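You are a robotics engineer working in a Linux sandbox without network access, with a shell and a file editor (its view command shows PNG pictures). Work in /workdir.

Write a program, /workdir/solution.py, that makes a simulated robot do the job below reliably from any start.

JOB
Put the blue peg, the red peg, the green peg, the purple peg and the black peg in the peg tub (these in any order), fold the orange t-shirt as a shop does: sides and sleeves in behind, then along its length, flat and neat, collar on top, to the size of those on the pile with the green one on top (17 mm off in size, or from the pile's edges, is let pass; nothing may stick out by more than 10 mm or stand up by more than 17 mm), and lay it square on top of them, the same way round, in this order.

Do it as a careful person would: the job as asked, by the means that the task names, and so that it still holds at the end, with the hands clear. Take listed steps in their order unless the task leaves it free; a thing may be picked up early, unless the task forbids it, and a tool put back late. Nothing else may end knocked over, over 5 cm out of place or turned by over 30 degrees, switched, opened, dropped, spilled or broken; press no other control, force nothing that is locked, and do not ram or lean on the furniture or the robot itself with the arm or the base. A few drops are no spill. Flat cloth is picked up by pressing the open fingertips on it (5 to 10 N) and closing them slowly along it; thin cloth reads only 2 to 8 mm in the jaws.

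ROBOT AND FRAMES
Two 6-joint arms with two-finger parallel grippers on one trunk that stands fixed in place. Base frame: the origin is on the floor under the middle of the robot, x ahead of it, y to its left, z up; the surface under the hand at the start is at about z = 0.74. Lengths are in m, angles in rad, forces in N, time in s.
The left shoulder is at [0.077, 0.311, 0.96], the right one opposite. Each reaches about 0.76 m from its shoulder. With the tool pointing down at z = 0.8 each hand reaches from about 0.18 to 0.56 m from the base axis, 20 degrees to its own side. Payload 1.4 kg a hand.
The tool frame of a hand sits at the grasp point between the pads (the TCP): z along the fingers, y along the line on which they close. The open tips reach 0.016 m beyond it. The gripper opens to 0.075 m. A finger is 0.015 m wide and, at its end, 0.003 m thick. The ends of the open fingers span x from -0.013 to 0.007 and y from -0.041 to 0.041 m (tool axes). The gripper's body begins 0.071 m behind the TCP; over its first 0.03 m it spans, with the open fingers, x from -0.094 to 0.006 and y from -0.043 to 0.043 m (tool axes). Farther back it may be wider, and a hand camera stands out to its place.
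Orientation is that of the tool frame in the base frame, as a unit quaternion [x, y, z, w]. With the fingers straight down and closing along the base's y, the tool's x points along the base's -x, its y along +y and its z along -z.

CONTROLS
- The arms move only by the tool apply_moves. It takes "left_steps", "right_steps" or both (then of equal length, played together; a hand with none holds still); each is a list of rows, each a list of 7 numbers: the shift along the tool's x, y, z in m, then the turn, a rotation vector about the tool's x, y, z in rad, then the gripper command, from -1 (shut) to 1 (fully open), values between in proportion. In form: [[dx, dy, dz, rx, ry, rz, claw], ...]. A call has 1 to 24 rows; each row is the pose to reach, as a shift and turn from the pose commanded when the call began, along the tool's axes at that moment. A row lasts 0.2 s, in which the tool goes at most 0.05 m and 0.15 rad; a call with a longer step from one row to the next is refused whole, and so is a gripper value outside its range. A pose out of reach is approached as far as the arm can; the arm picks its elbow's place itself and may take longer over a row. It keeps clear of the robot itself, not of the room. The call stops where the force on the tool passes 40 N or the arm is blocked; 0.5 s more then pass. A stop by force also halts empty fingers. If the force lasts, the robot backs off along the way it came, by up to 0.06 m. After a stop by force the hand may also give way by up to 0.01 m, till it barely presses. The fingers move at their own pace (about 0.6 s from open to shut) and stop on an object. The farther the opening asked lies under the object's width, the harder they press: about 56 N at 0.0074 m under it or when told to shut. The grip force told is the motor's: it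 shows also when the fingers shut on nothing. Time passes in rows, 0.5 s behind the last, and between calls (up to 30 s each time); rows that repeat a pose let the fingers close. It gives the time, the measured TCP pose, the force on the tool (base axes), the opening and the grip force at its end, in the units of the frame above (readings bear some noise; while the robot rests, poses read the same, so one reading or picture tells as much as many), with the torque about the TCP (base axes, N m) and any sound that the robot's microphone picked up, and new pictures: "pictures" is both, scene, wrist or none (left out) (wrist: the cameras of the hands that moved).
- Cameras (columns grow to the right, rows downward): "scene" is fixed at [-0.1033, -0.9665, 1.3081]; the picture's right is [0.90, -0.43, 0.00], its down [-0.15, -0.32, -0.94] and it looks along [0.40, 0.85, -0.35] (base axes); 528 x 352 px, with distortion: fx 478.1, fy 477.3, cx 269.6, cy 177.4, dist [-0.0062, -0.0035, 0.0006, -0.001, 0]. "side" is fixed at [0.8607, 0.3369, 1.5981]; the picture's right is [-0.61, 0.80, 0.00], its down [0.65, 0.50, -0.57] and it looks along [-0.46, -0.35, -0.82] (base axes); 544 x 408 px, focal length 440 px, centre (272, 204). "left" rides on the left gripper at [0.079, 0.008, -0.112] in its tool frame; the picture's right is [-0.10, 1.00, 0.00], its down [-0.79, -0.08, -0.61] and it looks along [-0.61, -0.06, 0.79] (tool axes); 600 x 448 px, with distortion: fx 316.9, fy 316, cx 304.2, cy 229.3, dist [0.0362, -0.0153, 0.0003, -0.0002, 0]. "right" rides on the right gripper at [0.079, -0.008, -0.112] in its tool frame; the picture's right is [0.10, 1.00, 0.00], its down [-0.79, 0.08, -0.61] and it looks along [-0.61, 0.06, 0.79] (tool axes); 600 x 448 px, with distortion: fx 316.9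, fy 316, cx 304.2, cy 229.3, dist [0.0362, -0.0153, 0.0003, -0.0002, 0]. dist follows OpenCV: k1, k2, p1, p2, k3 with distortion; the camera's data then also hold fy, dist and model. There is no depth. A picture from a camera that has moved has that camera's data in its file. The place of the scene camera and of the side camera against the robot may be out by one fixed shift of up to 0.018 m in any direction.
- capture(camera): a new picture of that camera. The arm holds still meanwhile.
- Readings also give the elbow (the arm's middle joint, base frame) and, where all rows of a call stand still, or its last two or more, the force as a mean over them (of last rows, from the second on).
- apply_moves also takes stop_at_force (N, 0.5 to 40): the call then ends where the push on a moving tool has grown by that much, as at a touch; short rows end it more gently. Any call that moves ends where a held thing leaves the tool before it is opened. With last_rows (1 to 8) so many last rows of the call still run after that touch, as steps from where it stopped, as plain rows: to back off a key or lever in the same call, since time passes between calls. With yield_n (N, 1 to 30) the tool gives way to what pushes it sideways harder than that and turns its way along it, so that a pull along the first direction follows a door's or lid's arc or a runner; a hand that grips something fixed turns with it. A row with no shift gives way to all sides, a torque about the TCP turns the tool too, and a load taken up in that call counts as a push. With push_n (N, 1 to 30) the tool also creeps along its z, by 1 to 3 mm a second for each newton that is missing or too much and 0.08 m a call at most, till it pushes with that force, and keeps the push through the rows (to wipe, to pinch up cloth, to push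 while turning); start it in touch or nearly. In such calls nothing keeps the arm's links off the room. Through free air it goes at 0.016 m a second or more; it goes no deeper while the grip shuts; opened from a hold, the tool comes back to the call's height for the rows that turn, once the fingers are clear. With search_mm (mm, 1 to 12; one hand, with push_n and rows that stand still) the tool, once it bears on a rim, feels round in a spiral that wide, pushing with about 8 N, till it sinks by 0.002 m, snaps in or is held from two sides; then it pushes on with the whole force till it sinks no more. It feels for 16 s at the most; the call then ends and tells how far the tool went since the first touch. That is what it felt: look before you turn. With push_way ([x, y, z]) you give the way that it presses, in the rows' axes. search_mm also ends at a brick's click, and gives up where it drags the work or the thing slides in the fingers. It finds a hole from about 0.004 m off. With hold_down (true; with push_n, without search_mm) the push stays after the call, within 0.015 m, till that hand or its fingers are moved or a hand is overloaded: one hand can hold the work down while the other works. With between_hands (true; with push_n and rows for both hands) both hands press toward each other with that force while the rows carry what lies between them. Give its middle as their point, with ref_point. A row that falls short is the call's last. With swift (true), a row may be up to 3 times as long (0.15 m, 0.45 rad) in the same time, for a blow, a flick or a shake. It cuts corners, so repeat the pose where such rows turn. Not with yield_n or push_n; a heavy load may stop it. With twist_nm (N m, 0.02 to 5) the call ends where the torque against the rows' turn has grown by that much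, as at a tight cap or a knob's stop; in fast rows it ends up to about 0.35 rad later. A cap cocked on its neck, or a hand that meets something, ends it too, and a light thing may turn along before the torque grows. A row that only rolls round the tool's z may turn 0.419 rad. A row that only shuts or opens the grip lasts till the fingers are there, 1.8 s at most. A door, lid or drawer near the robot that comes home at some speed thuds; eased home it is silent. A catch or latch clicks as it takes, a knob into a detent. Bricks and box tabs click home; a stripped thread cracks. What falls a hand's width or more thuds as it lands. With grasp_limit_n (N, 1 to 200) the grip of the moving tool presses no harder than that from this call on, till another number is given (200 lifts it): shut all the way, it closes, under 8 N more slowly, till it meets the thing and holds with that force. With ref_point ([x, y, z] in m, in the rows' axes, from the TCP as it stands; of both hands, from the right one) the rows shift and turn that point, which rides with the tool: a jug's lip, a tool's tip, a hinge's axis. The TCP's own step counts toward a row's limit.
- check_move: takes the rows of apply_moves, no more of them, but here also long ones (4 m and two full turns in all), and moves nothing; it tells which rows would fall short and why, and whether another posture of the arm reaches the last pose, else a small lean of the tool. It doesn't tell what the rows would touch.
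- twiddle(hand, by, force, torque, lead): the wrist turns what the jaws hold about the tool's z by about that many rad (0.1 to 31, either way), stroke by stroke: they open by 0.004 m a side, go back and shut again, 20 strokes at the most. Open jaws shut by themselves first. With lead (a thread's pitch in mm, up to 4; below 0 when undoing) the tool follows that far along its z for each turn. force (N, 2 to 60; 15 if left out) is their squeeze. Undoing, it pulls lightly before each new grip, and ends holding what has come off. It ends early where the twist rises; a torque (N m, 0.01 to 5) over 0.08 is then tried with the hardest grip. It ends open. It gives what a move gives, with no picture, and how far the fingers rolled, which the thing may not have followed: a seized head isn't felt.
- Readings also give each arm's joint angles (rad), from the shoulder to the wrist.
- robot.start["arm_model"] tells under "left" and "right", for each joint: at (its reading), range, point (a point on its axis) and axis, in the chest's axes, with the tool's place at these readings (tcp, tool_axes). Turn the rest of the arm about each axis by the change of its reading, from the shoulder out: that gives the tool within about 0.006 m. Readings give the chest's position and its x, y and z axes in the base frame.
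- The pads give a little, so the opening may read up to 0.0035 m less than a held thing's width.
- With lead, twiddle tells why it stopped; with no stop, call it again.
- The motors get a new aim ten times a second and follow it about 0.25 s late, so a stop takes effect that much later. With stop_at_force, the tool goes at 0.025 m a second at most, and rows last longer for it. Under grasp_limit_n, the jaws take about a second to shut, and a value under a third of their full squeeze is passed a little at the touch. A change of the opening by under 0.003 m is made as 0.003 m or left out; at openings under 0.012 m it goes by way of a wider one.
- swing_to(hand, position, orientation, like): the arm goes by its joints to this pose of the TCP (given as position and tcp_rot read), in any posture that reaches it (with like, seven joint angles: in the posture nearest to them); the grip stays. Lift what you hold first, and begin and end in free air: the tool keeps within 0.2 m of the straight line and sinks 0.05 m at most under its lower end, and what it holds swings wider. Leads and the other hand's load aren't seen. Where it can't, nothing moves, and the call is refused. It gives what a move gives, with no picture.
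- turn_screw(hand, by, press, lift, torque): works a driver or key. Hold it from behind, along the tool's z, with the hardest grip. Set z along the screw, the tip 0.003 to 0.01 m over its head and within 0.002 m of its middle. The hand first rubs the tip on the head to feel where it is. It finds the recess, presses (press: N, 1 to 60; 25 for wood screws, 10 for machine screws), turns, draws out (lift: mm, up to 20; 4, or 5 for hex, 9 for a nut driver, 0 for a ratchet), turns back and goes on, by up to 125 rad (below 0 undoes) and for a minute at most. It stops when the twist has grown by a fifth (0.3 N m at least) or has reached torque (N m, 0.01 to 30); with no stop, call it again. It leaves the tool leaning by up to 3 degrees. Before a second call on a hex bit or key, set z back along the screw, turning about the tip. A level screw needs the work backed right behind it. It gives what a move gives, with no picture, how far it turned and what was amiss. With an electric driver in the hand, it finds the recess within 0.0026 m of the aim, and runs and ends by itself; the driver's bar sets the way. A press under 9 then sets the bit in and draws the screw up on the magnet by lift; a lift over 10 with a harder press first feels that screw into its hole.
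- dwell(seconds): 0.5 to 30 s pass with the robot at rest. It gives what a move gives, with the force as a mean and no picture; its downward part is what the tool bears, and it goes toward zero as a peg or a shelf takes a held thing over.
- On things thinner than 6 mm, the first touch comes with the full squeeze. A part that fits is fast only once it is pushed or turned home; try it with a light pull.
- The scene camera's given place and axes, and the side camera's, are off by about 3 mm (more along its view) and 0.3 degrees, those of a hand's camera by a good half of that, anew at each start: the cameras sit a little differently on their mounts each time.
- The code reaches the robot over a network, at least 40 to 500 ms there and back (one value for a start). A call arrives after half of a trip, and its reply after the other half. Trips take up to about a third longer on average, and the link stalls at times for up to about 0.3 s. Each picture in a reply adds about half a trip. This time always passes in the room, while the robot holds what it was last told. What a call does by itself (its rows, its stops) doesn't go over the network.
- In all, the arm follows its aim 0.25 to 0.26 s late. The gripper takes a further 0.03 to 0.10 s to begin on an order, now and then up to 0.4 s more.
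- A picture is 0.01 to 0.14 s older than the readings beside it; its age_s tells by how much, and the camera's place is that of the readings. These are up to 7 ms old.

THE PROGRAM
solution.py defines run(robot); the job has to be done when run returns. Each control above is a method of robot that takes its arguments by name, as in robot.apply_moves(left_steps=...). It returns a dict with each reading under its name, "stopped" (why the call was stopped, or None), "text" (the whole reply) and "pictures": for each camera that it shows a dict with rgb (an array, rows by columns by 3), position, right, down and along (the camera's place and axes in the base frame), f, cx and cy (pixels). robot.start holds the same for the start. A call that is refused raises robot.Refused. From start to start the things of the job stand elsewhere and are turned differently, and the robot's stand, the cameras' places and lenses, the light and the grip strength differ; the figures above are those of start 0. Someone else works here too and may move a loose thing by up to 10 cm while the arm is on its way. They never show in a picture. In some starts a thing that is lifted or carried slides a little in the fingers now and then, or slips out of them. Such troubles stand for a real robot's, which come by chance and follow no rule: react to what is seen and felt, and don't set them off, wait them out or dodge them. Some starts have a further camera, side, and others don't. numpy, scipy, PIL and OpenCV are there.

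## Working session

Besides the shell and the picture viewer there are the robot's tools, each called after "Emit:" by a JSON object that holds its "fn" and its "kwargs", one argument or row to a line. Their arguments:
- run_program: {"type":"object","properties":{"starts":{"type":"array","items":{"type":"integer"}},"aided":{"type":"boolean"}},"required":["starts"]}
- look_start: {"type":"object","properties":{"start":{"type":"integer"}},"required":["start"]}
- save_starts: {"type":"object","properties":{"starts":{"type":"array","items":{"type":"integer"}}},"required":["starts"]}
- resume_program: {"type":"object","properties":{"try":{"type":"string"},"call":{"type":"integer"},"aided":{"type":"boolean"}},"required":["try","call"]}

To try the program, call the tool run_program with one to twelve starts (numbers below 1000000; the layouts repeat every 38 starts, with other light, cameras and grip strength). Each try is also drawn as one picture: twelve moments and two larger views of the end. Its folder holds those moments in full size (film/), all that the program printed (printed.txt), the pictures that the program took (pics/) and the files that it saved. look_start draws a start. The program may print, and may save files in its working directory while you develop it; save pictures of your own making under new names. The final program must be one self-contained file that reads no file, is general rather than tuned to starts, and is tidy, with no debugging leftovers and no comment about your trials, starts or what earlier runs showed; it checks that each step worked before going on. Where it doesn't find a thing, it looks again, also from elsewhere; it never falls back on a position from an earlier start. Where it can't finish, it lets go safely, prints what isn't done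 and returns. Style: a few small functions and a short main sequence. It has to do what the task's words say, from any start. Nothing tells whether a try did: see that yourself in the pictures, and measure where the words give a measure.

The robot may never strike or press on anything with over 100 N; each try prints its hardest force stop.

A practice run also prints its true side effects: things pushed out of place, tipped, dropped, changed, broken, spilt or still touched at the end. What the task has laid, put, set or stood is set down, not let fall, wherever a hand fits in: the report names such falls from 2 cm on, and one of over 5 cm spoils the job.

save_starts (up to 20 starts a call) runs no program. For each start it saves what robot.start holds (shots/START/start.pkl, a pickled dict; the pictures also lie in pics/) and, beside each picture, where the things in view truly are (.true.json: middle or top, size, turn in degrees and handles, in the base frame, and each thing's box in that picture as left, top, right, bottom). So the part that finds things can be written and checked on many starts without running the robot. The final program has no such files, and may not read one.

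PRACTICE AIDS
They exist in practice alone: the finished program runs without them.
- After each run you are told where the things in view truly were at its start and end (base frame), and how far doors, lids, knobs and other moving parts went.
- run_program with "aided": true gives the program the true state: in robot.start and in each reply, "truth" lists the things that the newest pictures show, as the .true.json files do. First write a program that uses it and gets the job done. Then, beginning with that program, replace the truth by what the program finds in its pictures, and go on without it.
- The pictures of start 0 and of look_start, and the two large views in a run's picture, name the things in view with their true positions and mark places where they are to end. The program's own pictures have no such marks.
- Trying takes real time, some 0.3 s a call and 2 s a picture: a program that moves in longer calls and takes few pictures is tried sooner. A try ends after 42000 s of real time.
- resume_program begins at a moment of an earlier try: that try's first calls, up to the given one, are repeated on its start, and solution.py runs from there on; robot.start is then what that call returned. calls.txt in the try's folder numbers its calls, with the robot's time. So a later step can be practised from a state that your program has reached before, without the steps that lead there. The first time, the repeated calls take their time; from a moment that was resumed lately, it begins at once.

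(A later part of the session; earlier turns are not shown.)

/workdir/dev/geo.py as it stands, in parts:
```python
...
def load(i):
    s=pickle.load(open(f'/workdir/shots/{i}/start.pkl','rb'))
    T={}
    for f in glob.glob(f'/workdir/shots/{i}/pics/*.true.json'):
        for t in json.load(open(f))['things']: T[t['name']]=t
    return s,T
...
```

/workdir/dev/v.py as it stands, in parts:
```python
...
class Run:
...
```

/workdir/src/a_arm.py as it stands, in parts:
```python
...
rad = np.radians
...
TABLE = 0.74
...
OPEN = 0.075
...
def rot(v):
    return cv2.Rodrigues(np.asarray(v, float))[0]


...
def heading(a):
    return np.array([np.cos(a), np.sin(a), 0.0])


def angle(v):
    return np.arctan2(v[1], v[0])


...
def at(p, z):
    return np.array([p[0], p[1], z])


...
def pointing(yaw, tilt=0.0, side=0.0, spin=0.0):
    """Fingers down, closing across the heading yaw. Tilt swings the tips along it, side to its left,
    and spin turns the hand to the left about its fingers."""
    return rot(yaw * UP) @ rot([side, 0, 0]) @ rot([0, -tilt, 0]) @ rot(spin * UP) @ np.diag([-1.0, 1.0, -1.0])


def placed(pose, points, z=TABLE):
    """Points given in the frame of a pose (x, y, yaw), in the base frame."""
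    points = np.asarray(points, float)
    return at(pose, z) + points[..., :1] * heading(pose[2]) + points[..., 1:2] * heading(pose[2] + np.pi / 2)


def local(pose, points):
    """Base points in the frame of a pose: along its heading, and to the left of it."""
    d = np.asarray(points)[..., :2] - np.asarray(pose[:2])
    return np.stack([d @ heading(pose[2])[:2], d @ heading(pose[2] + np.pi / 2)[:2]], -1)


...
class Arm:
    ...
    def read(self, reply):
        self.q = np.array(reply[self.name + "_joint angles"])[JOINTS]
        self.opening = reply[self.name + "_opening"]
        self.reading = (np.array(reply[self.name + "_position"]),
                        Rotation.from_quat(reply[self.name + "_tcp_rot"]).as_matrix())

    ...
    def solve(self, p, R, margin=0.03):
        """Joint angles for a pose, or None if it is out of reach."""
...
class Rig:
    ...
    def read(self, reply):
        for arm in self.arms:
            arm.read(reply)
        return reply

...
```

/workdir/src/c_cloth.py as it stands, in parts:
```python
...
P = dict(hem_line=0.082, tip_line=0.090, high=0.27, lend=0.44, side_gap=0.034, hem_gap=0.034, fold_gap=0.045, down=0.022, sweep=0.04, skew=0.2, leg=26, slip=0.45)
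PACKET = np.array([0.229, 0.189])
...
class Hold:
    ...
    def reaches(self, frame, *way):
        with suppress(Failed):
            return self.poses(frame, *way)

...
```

```bash
cd /workdir; wc -l dev/fake.py; cat dev/fake.py | cut -c1-260; python3 -c "
import pickle,numpy as np
h=pickle.load(open('dev/homes.pkl','rb')); print(type(h)); 
for k in sorted(h): print(k,np.round(h[k],2),end=' | ')"
```

```text
88 dev/fake.py
"""Kinematic stand-in for the robot, to catch slips in the code before a real try."""
import sys, pickle, json, glob, os, numpy as np
from scipy.spatial.transform import Rotation
src=open('/workdir/solution.py').read(); G={}; exec(compile(src,'solution.py','exec'),G); cv2=G['cv2']
class Fake:
    class Refused(Exception): pass
    def __init__(s,n):
        s.start=pickle.load(open(f'/workdir/shots/{n%38}/start.pkl','rb')); T={}
        for f in glob.glob(f'/workdir/shots/{n%38}/pics/*.true.json'):
            for t in json.load(open(f))['things']: T[t['name']]=t
        H=pickle.load(open('/workdir/dev/homes.pkl','rb'))
        if n%38 in H: T['folded green t-shirt']=H[n%38]
        s.T=T; c=np.array(T['orange t-shirt']['own_corners'])[:,:2]; v=(c[1]-c[0])+(c[2]-c[3]); s.sh=np.r_[(c[0]+c[1])/2,G['angle'](v)-np.pi/2]
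        s.edge=min(s.sh[0]-0.03,0.29); s.pile=np.r_[s.sh[:2]+[0.18,-0.43],0.1] if 'folded green t-shirt' not in T else np.r_[T['folded green t-shirt']['centre'][:2],np.radians(T['folded green t-shirt']['yaw']+90)]; s.shape=G['RIM_POINTS'][::3].copy(); s.holds=
        s.arms={h:G['Arm'](s.start,h,{}) for h in('left','right')}; s.r={k:v for k,v in s.start.items() if k!='pictures'}; s.r['text']=''; s.r['stopped']=None
        s.loc={h:G['Picture'](s.start['pictures'][h],s.arms[h]).mount for h in s.arms}; s.hand={h:np.load(f'/workdir/dev/hand_{h}.npy') for h in s.arms}
    def apply_moves(s,**kw):
        for h,a in s.arms.items():
            rows=kw.get(h+'_steps')
            if rows is None: continue
            assert 1<=len(rows)<=24; p0,R0=a.command; last=np.zeros(3),np.eye(3)
            for r in rows:
                d,R=np.array(r[:3]),G['rot'](r[3:6]); assert np.linalg.norm(d-last[0])<=0.05 and np.linalg.norm(G['rotvec'](last[1].T@R))<=0.15 and -1<=r[6]<=1; last=d,R
                p,R=p0+R0@d,R0@R; old=a.goal()[0]; q=a.solve(p+R@G['TIP'],R,-0.05); a.aim=a.aim if q is None else q; tip=a.goal()[0]
                if q is None: print('miss',h,p)
                if h=='right':
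                    if r[6]==1 and s.old is not None: s.pressed(old,tip,s.old,R)
                    s.old=R
                    if s.shut and r[6]>-1: s.released(tip)
                    s.shut=r[6]==-1
                    if s.holds==4 and s.shut and tip[2]>0.97 and not hasattr(s,'slid'): s.slid=1; s.sh[0]=tip[0]-0.027-0.18; s.shape[:,0]=np.maximum(s.shape[:,0],0.22)
                else:
                    if r[6]==-1 and not s.peg and tip[2]<0.77 and s.holds<4: s.peg=min([n for n in s.T if 'tub' not in n and 'peg' in n],key=lambda n:np.linalg.norm(np.array(s.T[n]['centre'])-tip)); s.T.pop(s.peg)
                    if r[6]>-1: s.peg=None
            a.command=p,R; q=np.zeros(7); a.q=a.aim; q[G['JOINTS']]=a.aim-(G['RIG'].__dict__[h].trail*G['DEAD_BAND']+G['RIG'].__dict__[h].bias)
            s.r.update({h+'_joint angles':list(q),h+'_position':list(p),h+'_tcp_rot':list(Rotation.from_matrix(R).as_quat()),h+'_opening':max(0.021 if h=='left' and s.holds<4 else 0.004,(r[6]+1)*0.0375)}); n=len(rows)
            a.q=q[G['JOINTS']]
        s.r['t']+=0.2*n+0.8
        return dict(s.r)
    def check_move(s,**kw): return dict(text='')
    old=None
    def pressed(s,a,b,Ra,Rb):
        da=G['wrap'](G['angle'](Rb[:,1])-G['angle'](Ra[:,1])) if s.holds>=5 else 0
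        def move(p): p[:2]=b[:2]+(G['rot']([0,0,da])@np.r_[p[:2]-a[:2],0])[:2]; p[2]+=da
        z=max(a[2],b[2])
        if s.holds>5:
            la,lb=G['local'](s.pile,a),G['local'](s.pile,b); f=lambda l:(np.abs(l)-[0.1145,0.0945]).max()
            if z<0.762 and f(lb)<0.006 and f(lb)<f(la): move(s.pile); move(s.sh)
        elif (np.abs(G['local'](s.pile,a))<[0.11,0.09]).all():
            if z<(0.808 if s.holds>5 else 0.79):
                move(s.pile)
                if s.holds>5: move(s.sh)
        elif z<(0.762 if s.holds==5 else 0.748): move(s.sh)
    def released(s,tip):
        s.holds+=1
        if s.holds==2: s.shape[:,1]=np.maximum(s.shape[:,1],-0.093)
        if s.holds==4: s.shape[:,1]=np.minimum(s.shape[:,1],0.093)
        if s.holds==5: s.shape[:,0]=np.maximum(s.shape[:,0],0.225)
        if s.holds>=6: s.sh=np.r_[G['placed'](s.pile,(-0.339,0))[:2],s.pile[2]]
    def capture(s,camera):
        d=dict(s.start['pictures'][camera]); a=s.arms[camera]; tip,R=a.chain(a.q)[:2]; c,C=tip+R@s.loc[camera][0],R@s.loc[camera][1]
        d.update(position=c,right=C[:,0],down=C[:,1],along=C[:,2]); pic=G['Picture'](d,a)
        im=np.zeros((448,600,3),np.uint8); im[:]=(110,100,90)
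        def poly(pts,col):
            L=(pts-c)@C
            if L[:,2].max()<0.03: return
            pts=np.vstack([np.linspace(p,q,30 if len(pts)<9 else 2) for p,q in zip(pts,np.roll(pts,-1,0))]); L=(pts-c)@C; L=L[L[:,2]>0.02]; f=L[:,:2]/L[:,2:]; r2=np.minimum((f**2).sum(1,keepdims=True),2)
            uv=f*(1+pic.dist[0]*r2+pic.dist[1]*r2**2)*pic.K.diagonal()[:2]+pic.K[:2,2]
            cv2.fillPoly(im,[np.int32(np.clip(uv,-9000,9000)*8)],col,cv2.LINE_AA,3)
        B=np.array([[-.5,-.5],[.5,-.5],[.5,.5],[-.5,.5]]); pl=G['placed']
        poly(pl((s.edge+0.4,-0.2,0),B*[0.8,1.6]),(210,205,195)); poly(pl(s.pile,B*[0.22,0.18],0.772),(80,150,90)); poly(pl(s.pile,B*[0.04,0.05]-[0.04,0],0.78),(220,190,80))
        poly(pl(s.sh,s.shape,0.742 if s.holds<6 else 0.79),(200,100,40))
        for n,t in s.T.items():
            if 'tub' in n:
                for z in np.linspace(0.74,0.8,12): poly(pl((*t.get('top',t.get('centre'))[:2],np.radians(t['yaw'])),B*0.122,z),(190,165,20))
            elif 'peg' in n:
                for z in (0.741,0.748,0.755): poly(pl((*t['centre'][:2],np.radians(t['yaw'])),B*[0.076,0.024],z),dict(blue=(30,70,170),red=(170,30,35),green=(20,120,60),purple=(110,50,150),black=(30,30,30))[n.split()[0]])
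        if s.r[camera+'_opening']<0.03: cv2.fillPoly(im,[np.int32([[270,205],[330,205],[440,380],[460,447],[140,447],[160,380]])],(20,20,20))
        else: im[s.hand[camera]&(np.arange(448)>170)[:,None]&(np.abs(np.arange(600)-300)<270)]=20
        d['rgb']=im
        return {'pictures':{camera:d},'stopped':None}
init=G['Rig'].__init__
def hook(self,robot): init(self,robot); G['RIG']=self
G['Rig'].__init__=hook
P0=dict(G.get('P',{}))
for n in map(int,sys.argv[1:]):
    G.get('P',{}).update(P0)
    d=f'/tmp/fake_start{n}'; os.system(f'rm -rf {d}; mkdir -p {d}'); os.chdir(d); f=Fake(n); G['run'](f); print(n,'t',round(f.r['t']))
<class 'dict'>Traceback (most recent call last):
  File "<string>", line 4, in <module>
    for k in sorted(h): print(k,np.round(h[k],2),end=' | ')
                                ~~~~~~~~^^^^^^^^
    return _wrapfunc(a, 'round', decimals=decimals, out=out)
    return _wrapit(obj, method, *args, **kwds)
    result = getattr(arr, method)(*args, **kwds)
TypeError: unsupported operand type(s) for *: 'dict' and 'float'
```

```bash
cd /workdir; python3 -c "
import pickle,numpy as np,glob,json
h=pickle.load(open('dev/homes.pkl','rb'))
for k in sorted(h): print(k,np.round(h[k]['centre'][:2],2),round(h[k]['yaw']+90),end=' | ')
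print(len(h)); print(h[0])"; ls shots/0/pics; cat shots/0/pics/*side.true.json | python3 -c "
import json,sys
for t in json.load(sys.stdin)['things']: print({k:v for k,v in t.items() if k in('name','centre','size','yaw','top','top_z')})"
```

```text
0 [ 0.55 -0.68] -13 | 1 [ 0.42 -0.59] -28 | 6 [ 0.5  -0.69] -20 | 9 [ 0.56 -0.78] 3 | 10 [ 0.46 -0.61] 23 | 11 [ 0.56 -0.78] -16 | 12 [ 0.3  -0.55] -5 | 13 [ 0.44 -0.7 ] 9 | 15 [ 0.36 -0.58] 2 | 16 [ 0.4  -0.67] 28 | 17 [ 0.5 -0.7] -14 | 21 [ 0.41 -0.57] -10 | 22 [ 0.39 -0.68] 16 | 23 [ 0.49 -0.74] -23 | 24 [ 0.6  -0.64] -3 | 25 [ 0.53 -0.61] 33 | 26 [ 0.48 -0.74] -10 | 27 [ 0.41 -0.57] 2 | 28 [ 0.38 -0.78] -25 | 30 [ 0.59 -0.7 ] 1 | 33 [ 0.42 -0.76] -14 | 34 [ 0.51 -0.5 ] -4 | 35 [ 0.52 -0.59] -2 | 36 [ 0.48 -0.62] -4 | 24
{'name': 'folded green t-shirt', 'centre': [0.549, -0.685, 0.771], 'size': [0.189, 0.229, 0.021], 'yaw': -103.0, 'tilt': 0, 'foot_top_z': [0.761, 0.782]}
000_left.json
000_left.png
000_left.true.json
000_right.json
000_right.png
000_right.true.json
000_scene.json
000_scene.png
000_scene.true.json
000_side.json
000_side.png
000_side.true.json
{'name': 'blue peg', 'centre': [0.342, 0.19, 0.748], 'size': [0.076, 0.024, 0.016], 'yaw': 8.0}
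{'name': 'peg tub', 'top': [0.652, 0.103, 0.744], 'size': [0.114, 0.114], 'yaw': 171.0}
{'name': 'red peg', 'centre': [0.425, -0.021, 0.748], 'size': [0.076, 0.024, 0.016], 'yaw': 23.0}
{'name': 'green peg', 'centre': [0.295, -0.01, 0.748], 'size': [0.076, 0.024, 0.016], 'yaw': 1.0}
{'name': 'purple peg', 'centre': [0.521, 0.152, 0.748], 'size': [0.076, 0.024, 0.016], 'yaw': -44.0}
{'name': 'black peg', 'centre': [0.412, 0.082, 0.748], 'size': [0.076, 0.024, 0.016], 'yaw': 53.0}
{'name': 'orange t-shirt', 'centre': [0.566, -0.274, 0.742], 'top_z': 0.748}
```

View /workdir/runs/017_start93/film.png

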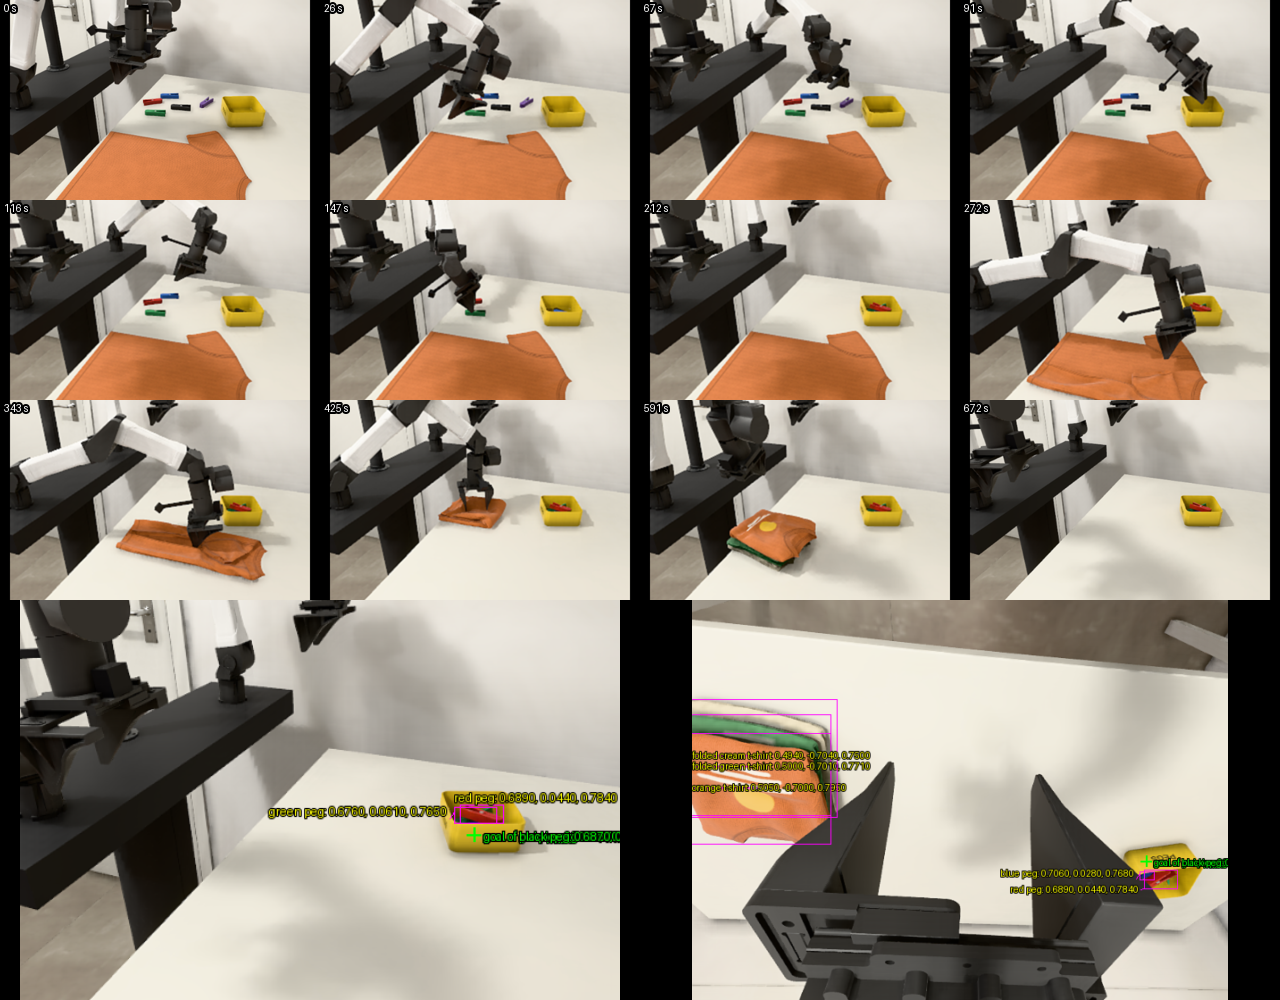

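```bash
cd /workdir; mkdir -p old/017; cp src/*.py old/017/; cat > dev/q2.py <<'E'
exec(open('/workdir/dev/v.py').read())
r=Run('017_start93'); arm=r.arms['right']
arm.obstacles={"trunk": ((0, 0, 0), (0.33, 0.95), 0.85), "shoulders": ((0, 0, 0), (0.24, 0.9), 1.05)}
for flip,tilt in ((0,45),(np.pi,-30),(np.pi,-45)):
  print(flip,tilt)
  for off in range(-150,151,15):
    b=rad(-30); ok=[s for s in np.arange(0.1,0.8,0.005) if arm.reaches(at(arm.points[0]+s*heading(b),0.755),pointing(b+rad(off)+flip,rad(tilt)))]
    print(off,(round(ok[0],3),round(ok[-1],3)) if ok else None,end='; ')
  print()
E
python3 dev/q2.py | sed 's/np.float64//g'
```

```text
0 45
-150 None; -135 None; -120 None; -105 None; -90 ((0.285), (0.515)); -75 ((0.185), (0.56)); -60 ((0.21), (0.605)); -45 ((0.265), (0.64)); -30 ((0.305), (0.67)); -15 ((0.325), (0.685)); 0 ((0.33), (0.69)); 15 ((0.32), (0.68)); 30 ((0.33), (0.665)); 45 ((0.315), (0.64)); 60 ((0.26), (0.6)); 75 ((0.245), (0.555)); 90 ((0.4), (0.51)); 105 None; 120 None; 135 None; 150 None; 
3.141592653589793 -30
-150 ((0.11), (0.37)); -135 ((0.11), (0.4)); -120 ((0.125), (0.435)); -105 ((0.15), (0.47)); -90 ((0.17), (0.51)); -75 ((0.19), (0.56)); -60 ((0.21), (0.585)); -45 ((0.26), (0.265)); -30 None; -15 None; 0 None; 15 None; 30 None; 45 ((0.29), (0.33)); 60 ((0.285), (0.6)); 75 ((0.265), (0.555)); 90 ((0.23), (0.51)); 105 ((0.22), (0.465)); 120 ((0.21), (0.43)); 135 ((0.19), (0.395)); 150 ((0.17), (0.37)); 
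3.141592653589793 -45
-150 ((0.1), (0.295)); -135 ((0.1), (0.325)); -120 ((0.105), (0.37)); -105 ((0.13), (0.43)); -90 ((0.16), (0.49)); -75 ((0.185), (0.555)); -60 ((0.21), (0.585)); -45 ((0.26), (0.305)); -30 None; -15 None; 0 None; 15 None; 30 None; 45 ((0.335), (0.355)); 60 ((0.295), (0.615)); 75 ((0.265), (0.55)); 90 ((0.24), (0.485)); 105 ((0.225), (0.42)); 120 ((0.21), (0.36)); 135 ((0.185), (0.32)); 150 ((0.16), (0.29)); 
```

```bash
cd /workdir; cat > /tmp/new_push.py <<'E'
BENDS = np.arange(-3, 3.1, 0.75)                 # curvatures along which two fingertips can steer the pile
STRIDE = 0.012


def arcs(arm, place, yaw, edge):
    """Where pushes on its near or left side take the pile, by side, bend and stride; places are complex, NaN if out of reach."""
    yaw = np.asarray(yaw)[..., None, None, None] + BENDS[:, None] * STRIDE * np.arange(45) * np.ones((2, 1, 1))
    ahead = np.exp(1j * yaw) * np.array([1, -1j])[:, None, None]
    place = np.asarray(place)[..., None, None, None] + STRIDE * (np.cumsum(ahead, -1) - ahead)
    spot = place - ahead * PACKET[:, None, None] / 2
    out, camera = spot - complex(*arm.points[0, :2]), spot - 0.2 * ahead
    fits = (np.abs(out) < 0.49 + 0.18 * np.cos(np.angle(out / ahead))) & (spot.real > edge + 0.04) & ((camera.real > 0.2) | (camera.imag < -0.56))
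    fits[..., 0] = fits[..., 1]
    return np.where(np.logical_and.accumulate(fits, -1) | (np.arange(45) == 0), place, np.nan), yaw


def steer(arm, pile, home, edge):
    """The first of the two pushes that take the pile nearest to its home, as its side, bend and poses."""
    places, yaws = arcs(arm, complex(*pile[:2]), pile[2], edge)
    ends, headings = arcs(arm, places, yaws, edge)
    effort = (0.02 + 0.006 * BENDS[:, None] ** 2) * STRIDE * np.arange(45)
    cost = np.hypot(np.abs(ends - complex(*home[:2])), 0.07 * (headings - home[2])) + 1.5 * effort + 0.004 * (np.arange(45) > 0)
    cost = np.nan_to_num(cost, nan=9).min((3, 4, 5)) + effort
    side, bend, count = np.unravel_index(cost[..., 2:].argmin(), cost[..., 2:].shape)
    path = np.c_[places[side, bend].real, places[side, bend].imag, yaws[side, bend]][:min(count + 3, P["leg"])]
    return side, BENDS[bend], path if cost[side, bend, count + 2] < np.hypot(np.linalg.norm(pile[:2] - home[:2]), 0.07 * (pile[2] - home[2])) else path[:0]


def push(rig, side, bend, path, height):
    """Pushes a side of the pile with the open fingertips, as far along a path as the hand gets; gives the pose aimed at."""
    arm, quarter, (depth, width) = rig.right, -side * np.pi / 2, np.roll(PACKET, side) / 2
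    aside = np.clip(-0.014 * bend, 0.06 - width, width - 0.06)
    rig.obstacles.pop("pile", None)

    def poses(flip, tilt):
        spots = [(path[0], 0.05, 0.03), (path[0], 0.025, 0), *((pose, 0.004, 0) for pose in path)]
        hands = [(placed(pose + [0, 0, quarter], (-depth - off, aside), TABLE + height + up), pointing(pose[2] + quarter + flip, rad(tilt)))
                 for pose, off, up in spots]
        return list(takewhile(lambda hand: arm.reaches(*hand), hands))

    hands = max(poses(np.pi, -30), poses(0, 45), key=len)
    note(rig, "push", side, bend, path[0], "to", path[max(len(hands) - 3, 0)], "of", len(path), len(hands) - 2, "aside", aside)
    if len(hands) < 4:
        return path[0]
    rig.go(arm, *hands[0], OPEN)
    arm.line(*hands[1], pace=0.015)
    rig.settle(arm, within=0.003)
    for p, R in hands[2:]:
        arm.line(p, R, pace=0.015)
    arm.stay()
    rig.play()
    note(rig, "pushed", arm=arm, snap=True)
    arm.line(at(arm.pose()[0], p[2] + 0.015) - 0.025 * heading(path[len(hands) - 3, 2] + quarter))
    rig.play()
    return path[len(hands) - 3]


def push_back(rig, see, pile, home, edge):
    """Pushes the pile back to where it lay; gives its pose."""
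    for attempt in range(8):
        side, bend, path = steer(rig.right, pile, home, edge)
        note(rig, "home", local(pile, home), np.degrees(pile[2] - home[2]))
        if np.linalg.norm(pile[:2] - home[:2]) < 0.016 + 0.002 * attempt and abs(pile[2] - home[2]) < 0.3 or not len(path):
            break
        pile = see(push(rig, side, bend, path, 0.014 + 0.001 * attempt))
    return pile
E
cat > dev/ps.py <<'E'
"""2-D quasi-static check of the steering."""
exec(open('/workdir/dev/v.py').read())
import time
src=open('/workdir/src/c_cloth.py').read(); exec(src)
if len(sys.argv)>1 and sys.argv[1]!='-': exec(open(sys.argv[1]).read())
P['leg']=int(os.environ.get('LEG',18))
def note(*a,**k):
    if V: print(*[np.round(x,3) if not isinstance(x,str) else x for x in a[1:]])
V=0
r=Run('017_start93'); arm0=r.arms['right']
class A:
    def __init__(s): s.points=arm0.points; s.reaches=arm0.reaches; s.p=None
    def line(s,p,R=None,pace=0):
        R=s.R if R is None else R
        for t in np.linspace(0,1,int(np.linalg.norm(p-s.p)/0.0004)+2)[1:]:
            c=s.p+t*(p-s.p); y=s.R[:,1]+t*(R[:,1]-s.R[:,1]); y=rot([0,0,W['dyaw']])@y
            f=np.array([c+0.038*y,c-0.038*y])+W['dp']
            if s.f is not None and c[2]<0.77: world(s.f,f)
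            s.f=f
        s.p,s.R=p,R; return s
    def stay(s): return s
    def pose(s): return s.p,s.R
def world(f0,f1):
    x=W['x']; c2=W['c']**2; half=PACKET/2
    for it in range(3):
        for a,b in zip(f0,f1):
            l=local(x,b); d=half-np.abs(l)
            if d.min()<=0: continue
            k=d.argmin(); n=np.zeros(2); n[k]=-np.sign(l[k]); t=np.array([-n[1],n[0]])
            J=np.array([[1,0,-l[1]],[0,1,l[0]]]); Am=np.diag([1,1,1/c2]); M=J@Am@J.T
            slip=(l-local(W['x0'],a))@t; F=np.linalg.solve(M,d[k]*n+slip*t)
            if F@n<=0 or abs(F@t)>W['mu']*(F@n):
                F=n+W['mu']*np.sign(F@t)*t; F*=d[k]/(n@M@F)
            v=Am@J.T@F; x=np.r_[placed(x,v[:2])[:2],x[2]+v[2]]
    W['x']=W['x0']=x
class Rg:
    def __init__(s): s.right=A(); s.obstacles={}; s.n=0
    def go(s,a,p,R,g): a.p,a.R,a.f=p,R,None; s.n+=1; W['dp']=np.r_[rng.normal(0,0.005,2),0]; W['dyaw']=rng.normal(0,0.03)
    def settle(s,*a,**k): pass
    def play(s): pass
arm0.obstacles={"trunk": ((0, 0, 0), (0.33, 1.02), 0.85), "shoulders": ((0, 0, 0), (0.24, 0.9), 1.05)}
H=pickle.load(open('dev/homes.pkl','rb')); rng=np.random.default_rng(int(os.environ.get('SEED',0))); out=[]
for k in sorted(H):
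  for rep in range(int(os.environ.get('REP',3))):
    home=np.r_[H[k]['centre'][:2],rad(H[k]['yaw']+90)]; edge=min(rng.uniform(0.2,0.3),home[0]-0.16)
    way=np.clip(angle(home[:2]-[0.39,-0.225])+np.pi/2,-0.1,0.25)*float(os.environ.get('AIM',1))
    x=np.array([max(edge+0.105,0.385),-0.23,way])+rng.normal(0,[0.006,0.006,0.1]); W=dict(x=x,x0=x,c=rng.uniform(0.08,0.15),mu=rng.uniform(0.05,0.5)); rig=Rg()
    V=os.environ.get('V')==str(k)
    see=lambda g:W['x']+rng.normal(0,[0.005,0.007,0.05])
    t=time.time(); push_back(rig,see,x+rng.normal(0,[0.003,0.003,0.02]),home,edge); e=W['x']-home
    out.append((np.linalg.norm(e[:2])*1e3,abs(np.degrees(e[2])),rig.n))
    if out[-1][0]>32 or out[-1][1]>20 or V: print(k,home.round(2),'from',x.round(2),'edge %.2f c %.2f mu %.2f'%(edge,W['c'],W['mu']),'err',(e*[1e3,1e3,57.3]).round(),'pushes',rig.n,round(time.time()-t,1))
out=np.array(out); print('mean',out.mean(0).round(1),'max',out.max(0).round(1))
E
time python3 dev/ps.py /tmp/new_push.py
```

```text
1 [ 0.42 -0.59 -0.49] from [ 0.39 -0.23  0.18] edge 0.24 c 0.11 mu 0.30 err [-22.   7.  21.] pushes 2 0.4
11 [ 0.56 -0.78 -0.28] from [ 0.39 -0.24  0.25] edge 0.23 c 0.14 mu 0.13 err [-192.   53.    3.] pushes 4 0.7
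12 [ 0.3  -0.55 -0.09] from [ 0.38 -0.23 -0.17] edge 0.14 c 0.13 mu 0.19 err [ 78. 322.  -5.] pushes 0 0.5
15 [ 0.36 -0.58  0.03] from [ 0.39 -0.23 -0.19] edge 0.20 c 0.11 mu 0.44 err [ 26. 355. -13.] pushes 0 0.6
16 [ 0.4  -0.67  0.49] from [ 0.39 -0.23 -0.16] edge 0.24 c 0.14 mu 0.43 err [ -2. 442. -37.] pushes 0 0.2
23 [ 0.49 -0.74 -0.4 ] from [ 0.39 -0.23  0.1 ] edge 0.28 c 0.09 mu 0.47 err [-4.  6. 26.] pushes 4 0.7
28 [ 0.38 -0.78 -0.44] from [ 0.39 -0.23 -0.08] edge 0.22 c 0.08 mu 0.40 err [-32.  22.   2.] pushes 3 0.7
mean [30.1  5.6  3.3] max [442.5  37.4   6. ]
real	0m51.045s
user	0m46.:00s
sys	0m3.597s
```

```bash
cd /workdir; sed -i 's/np.abs(out) < 0.49 + 0.18 \* np.cos(np.angle(out \/ ahead))/np.abs(out) < 0.5 + 0.175 * np.maximum(np.cos(np.angle(out \/ ahead)), -0.3)/; s/max(poses(np.pi, -30), poses(0, 45), key=len)/max(poses(np.pi, -30), poses(np.pi, -15), poses(0, 45), key=len)/' /tmp/new_push.py; V=11 python3 dev/ps.py /tmp/new_push.py | cut -c1-170
```

```text
1 [ 0.42 -0.59 -0.49] from [ 0.39 -0.23  0.18] edge 0.24 c 0.11 mu 0.30 err [-22.   7.  21.] pushes 2 0.4
home [ 0.024 -0.58 ] 29.821
push 1 0.75 [ 0.402 -0.227  0.241] to [ 0.465 -0.421  0.394] of 18 18 aside -0.01
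pushed
home [-0.04  -0.382] 37.032
push 1 -1.5 [ 0.464 -0.413  0.367] to [ 0.509 -0.611  0.061] of 18 18 aside 0.021
pushed
home [ 0.041 -0.176] 19.362
push 1 -0.75 [ 0.513 -0.61   0.059] to [ 0.513 -0.778 -0.067] of 15 15 aside 0.01
pushed
home [0.071 0.004] 10.855
push 0 -1.5 [ 0.493 -0.781 -0.09 ] to [ 0.564 -0.791 -0.198] of 7 7 aside 0.021
pushed
home [-0.004 -0.001] -4.185
11 [ 0.56 -0.78 -0.28] from [ 0.4  -0.23  0.25] edge 0.29 c 0.14 mu 0.07 err [6. 1. 7.] pushes 4 0.9
home [ 0.067 -0.586] 27.14
push 1 -0.75 [ 0.385 -0.222  0.194] to [ 0.41  -0.424  0.041] of 18 18 aside 0.01
pushed
home [ 0.158 -0.364] 15.183
push 1 0.0 [ 0.412 -0.418 -0.014] to [ 0.409 -0.622 -0.014] of 18 18 aside -0.0
pushed
home [ 0.157 -0.147] 15.954
push 1 -1.5 [ 0.408 -0.637 -0.001] to [ 0.4   -0.745 -0.163] of 10 10 aside 0.021
pushed
home [ 0.182 -0.022] 4.421
push 1 3.0 [ 0.39  -0.726 -0.202] to [ 0.386 -0.75  -0.13 ] of 3 3 aside -0.042
pushed
home [ 0.176 -0.011] 8.057
push 0 -0.75 [ 0.391 -0.749 -0.139] to [ 0.567 -0.785 -0.274] of 16 16 aside 0.01
pushed
home [ 0.009 -0.02 ] 7.815
11 [ 0.56 -0.78 -0.28] from [ 0.39 -0.22  0.2 ] edge 0.23 c 0.11 mu 0.30 err [-1.  7.  2.] pushes 5 0.9
home [ 0.019 -0.565] 30.363
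push 1 0.75 [ 0.405 -0.241  0.251] to [ 0.461 -0.412  0.386] of 16 16 aside -0.01
pushed
home [-0.07  -0.404] 40.557
push 1 -0.75 [ 0.46  -0.388  0.429] to [ 0.531 -0.579  0.276] of 18 18 aside 0.01
pushed
home [-0.024 -0.206] 30.247
push 1 -2.25 [ 0.537 -0.578  0.249] to [ 0.551 -0.673  0.033] of 9 9 aside 0.032
pushed
home [ 0.016 -0.114] 18.37
push 1 0.75 [ 0.544 -0.671  0.041] to [ 0.552 -0.779  0.122] of 10 10 aside -0.01
pushed
home [ 0.015 -0.015] 23.26
push 1 -0.75 [ 0.548 -0.771  0.127] to [ 0.551 -0.795  0.109] of 3 3 aside 0.01
pushed
home [ 0.012 -0.001] 17.632
11 [ 0.56 -0.78 -0.28] from [ 0.41 -0.24  0.24] edge 0.30 c 0.09 mu 0.14 err [-14.  -3.  21.] pushes 5 1.0
26 [ 0.48 -0.74 -0.17] from [ 0.4  -0.22 -0.08] edge 0.29 c 0.14 mu 0.26 err [-68. -15.  19.] pushes 4 0.7
30 [ 0.59 -0.7   0.02] from [ 0.39 -0.23  0.05] edge 0.25 c 0.12 mu 0.22 err [-209.   16.   -3.] pushes 3 0.6
mean [15.2  5.1  3.4] max [209.7  21.2   6. ]
```

```bash
cd /workdir; python3 - <<'E'
s=open('/tmp/new_push.py').read()
s=s.replace("ends, headings = arcs(arm, places, yaws, edge)","ends, headings = arcs(arm, places, yaws, edge + 0.035)")
s=s.replace("effort = (0.02 + 0.006 * BENDS[:, None] ** 2) * STRIDE * np.arange(45)","effort = (np.array([0.12, 0.01])[:, None, None] + 0.005 * BENDS[:, None] ** 2) * STRIDE * np.arange(45)")
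open('/tmp/new_push.py','w').write(s)
E
(REP=5 SEED=1 python3 dev/ps.py /tmp/new_push.py | cut -c1-170) & (AIM=0 REP=5 SEED=2 python3 dev/ps.py /tmp/new_push.py | cut -c1-170 > /tmp/b.txt); wait; echo; cat /tmp/b.txt
```

```text
11 [ 0.56 -0.78 -0.28] from [ 0.38 -0.23  0.31] edge 0.24 c 0.10 mu 0.15 err [  4. -10.  26.] pushes 6 1.1
mean [10.8  5.3  3.3] max [27.1 26.   6. ]

mean [11.1  6.   3.3] max [31.1 18.1  6. ]
```

```bash
cd /workdir; cat dev/v1.py; python3 dev/v1.py '017*'; python3 dev/h7.py '017*'
```

```text
exec(open('/workdir/dev/v.py').read())
F=[];L=[]
for d in sys.argv[1:]:
    r=Run(d); P=r.lines('packet'); laid=r.lines('LAID')
    if not laid: continue
    pile=[v for c,v in r.lines('pile') if c<laid[0][0]][-1][:3]; before=[x for x in P if x[0]<laid[0][0]][-1]
    F+=[view(r.pic(P[0][0]),P[0][1][:3],0.752,box=(0.229,0.189)),view(r.pic(before[0]),before[1][:3],0.752,box=(0.229,0.189)),view(r.pic(laid[0][0]),pile,0.792,box=(0.229,0.189))]
    L+=[r.name+' folded',r.name+' turned',r.name+' laid']
mont(F,6,'/workdir/dev/a.png',1,L)
100  [ 0.2 -5.1  0.9  0.1  1.4 -1.  -4.1 -0.6 -0.3 -1.2  6.8  6.5  2.   2.1] over [ 2. -5.  4. 10.] w [181. 181.  nan 192.] 0.815
101  [ 0.7  1.1  2.1 -1.2  0.8 -0.1 -2.2  2.4  2.4 -0.9  5.1  7.4 -2.8  0.1] over [-7.  1.  4.  9.] w [164. 170.  nan 197.] 0.816
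103  [ 1.2  0.5  0.1 -0.4  1.2  2.  -1.5  1.   0.9 -0.8  5.   8.5 -2.1  2.8] over [ -3. -10.   4.  10.] w [174. 174. 188. 188.] 0.814
109  [-1.5  3.1 -2.2 -3.4  4.1  3.2  0.8  0.3 -0.2 -1.5  5.9  6.6  3.6  1.7] over [-2.  0. -7. -1.] w [172. 172.  nan 176.] 0.82
110  [ 1.   8.8 -0.4 -2.7  3.   5.1  1.7  2.1  2.9  0.2  6.2  7.8  0.2  3. ] over [ 4. -2. 17.  9.] w [162. 178.  nan 175.] 0.82
111  [  3.2   2.6   0.7  -1.5   1.5   2.5  -1.4   2.1   1.6   0.2   7.5   7.8 -10.1   1.2] over [ -9. -11.   6.  12.] w [168. 174. 186. 187.] 0.821
77   [-5.7 -5.3  2.5  0.1 -0.2 -2.2 -4.   1.5  2.2 -0.9  6.5  8.3  0.3 -0.4] over [3. 7. 5. 3.] w [185. 184.  nan 178.] 0.813
86   [ 0.8  3.3  2.1 -3.6  4.   3.  -1.7 -1.7 -2.3 -1.2  6.7  6.7  1.2  1.4] over [  8. -12.   1.  17.] w [179. 181. 193. 189.] 0.811
87   [  7.   -3.8   4.2  -1.1   0.6   4.7  -1.8  -1.6  -1.3  -0.8   6.7   6.4 -14.5  -0.2] over [-9. 15. 14. 10.] w [169. 176.  nan  nan] 0.815
93   [-0.4 -1.4  0.8 -3.6  4.2  2.4 -1.7  1.6  1.2 -2.4  6.6  8.  -8.3 -0.6] over [-7.  8.  5. 12.] w [171. 175.  nan 209.] 0.817
97   [ 1.5  7.2 -0.4 -0.9  1.2  8.9  1.6 -1.8 -2.6  0.5  4.8  7.1 -1.4 -0.3] over [-3. -7.  4. 16.] w [160. 166.  nan 195.] 0.817
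laid side, laid fold | before side, fold | grip, hover, probe, touch, shut, down | openR openL | pile packet   over: near right far left
[ 0.7  1.   1.  -1.6  2.   2.6 -1.3  0.5  0.4 -0.8  6.2  7.4 -2.9  1. ]
[2.9 4.4 1.7 1.4 1.5 2.9 1.9 1.6 1.8 0.8 0.8 0.7 5.4 1.3]
[[ 1.    0.16  0.29 -0.03 -0.06  0.53  0.24 -0.35 -0.34  0.3   0.1  -0.4  -0.69  0.04]
 [ 0.16  1.   -0.59 -0.47  0.41  0.72  0.89  0.03 -0.06  0.55 -0.36  0.03  0.24  0.33]]
```

View /workdir/dev/a.png

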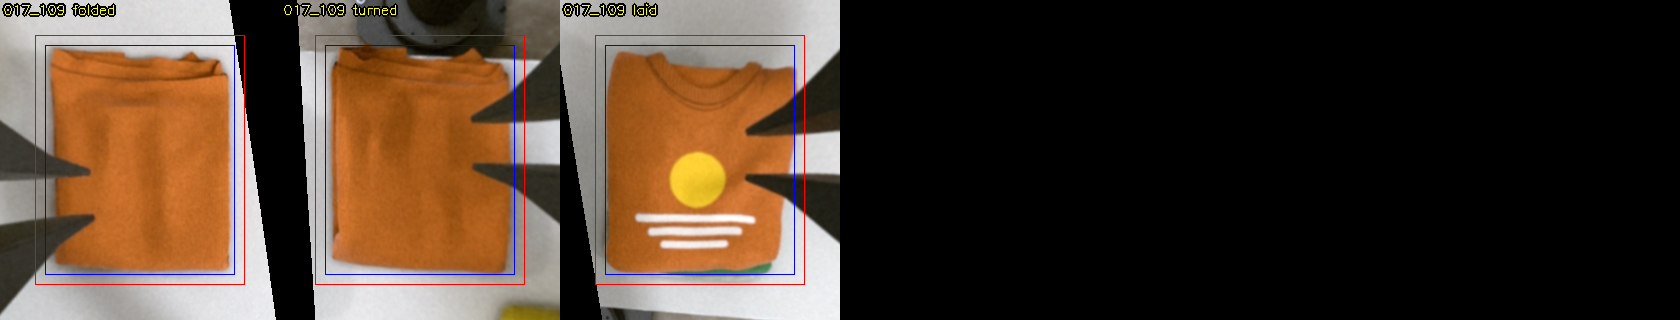

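```bash
cd /workdir; python3 dev/v1.py 017_start{100,101,103,110,111,77,86,87,93,97}
```

```text
(no output)
```

View /workdir/dev/a.png

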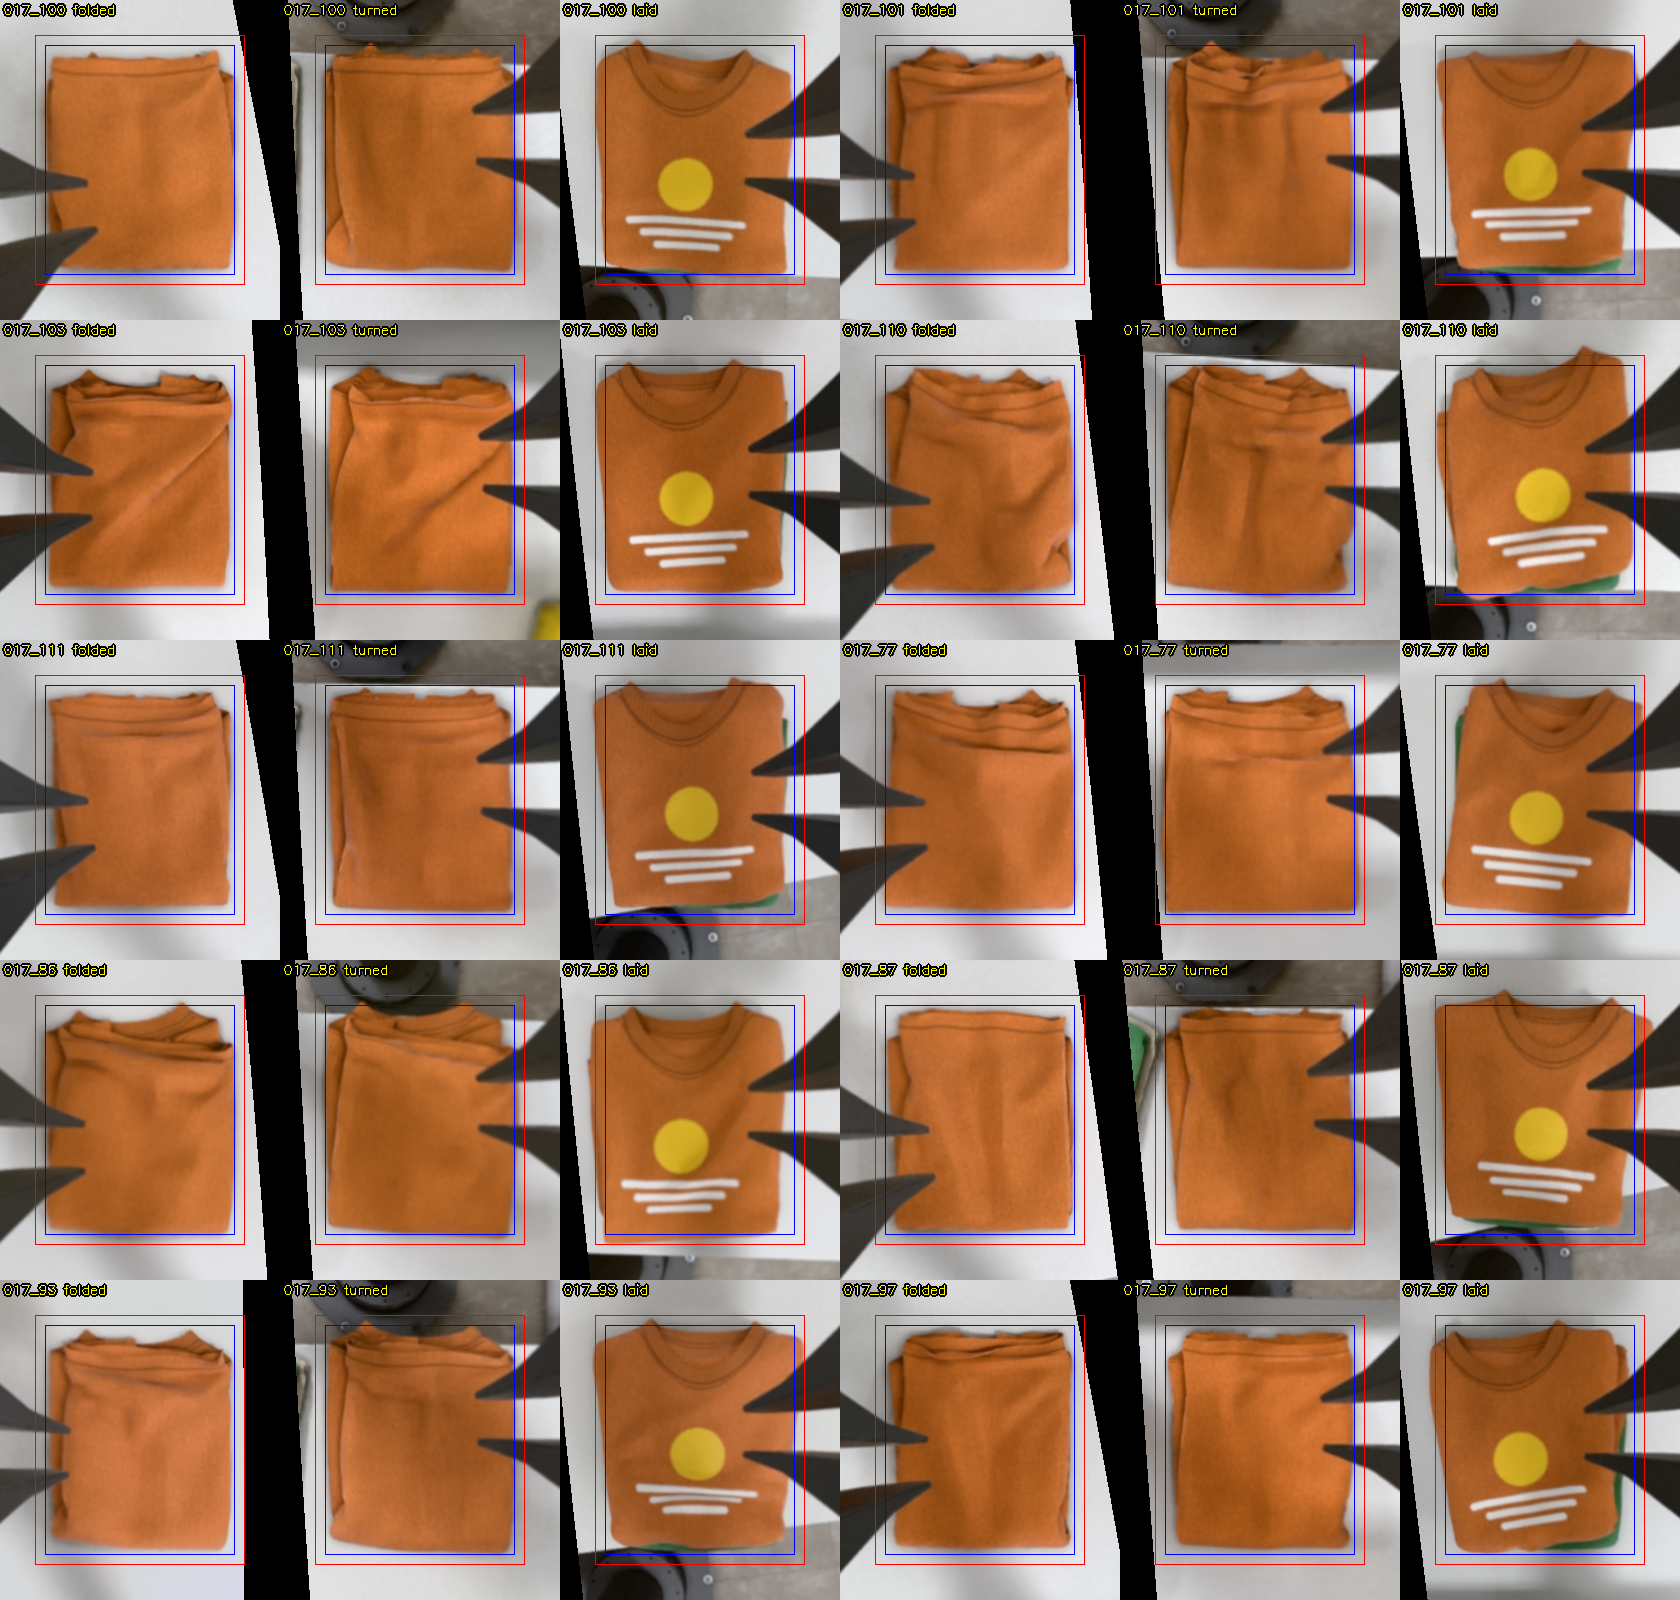

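```bash
cd /workdir; python3 - <<'E'
import cv2,glob,numpy as np
ims=[]
for n in (109,93,111,86,101,97):
    f=sorted(glob.glob(f'runs/017_start{n}/*pushed.jpg'))
    for g in f[:2]:
        im=cv2.imread(g); cv2.putText(im,g[5:],(5,20),0,0.6,(0,255,255),1); ims.append(cv2.resize(im,(450,336)))
cv2.imwrite('dev/a.png',np.vstack([np.hstack(ims[i:i+4]) for i in range(0,12,4)]))
E
```

```text
(no output)
```

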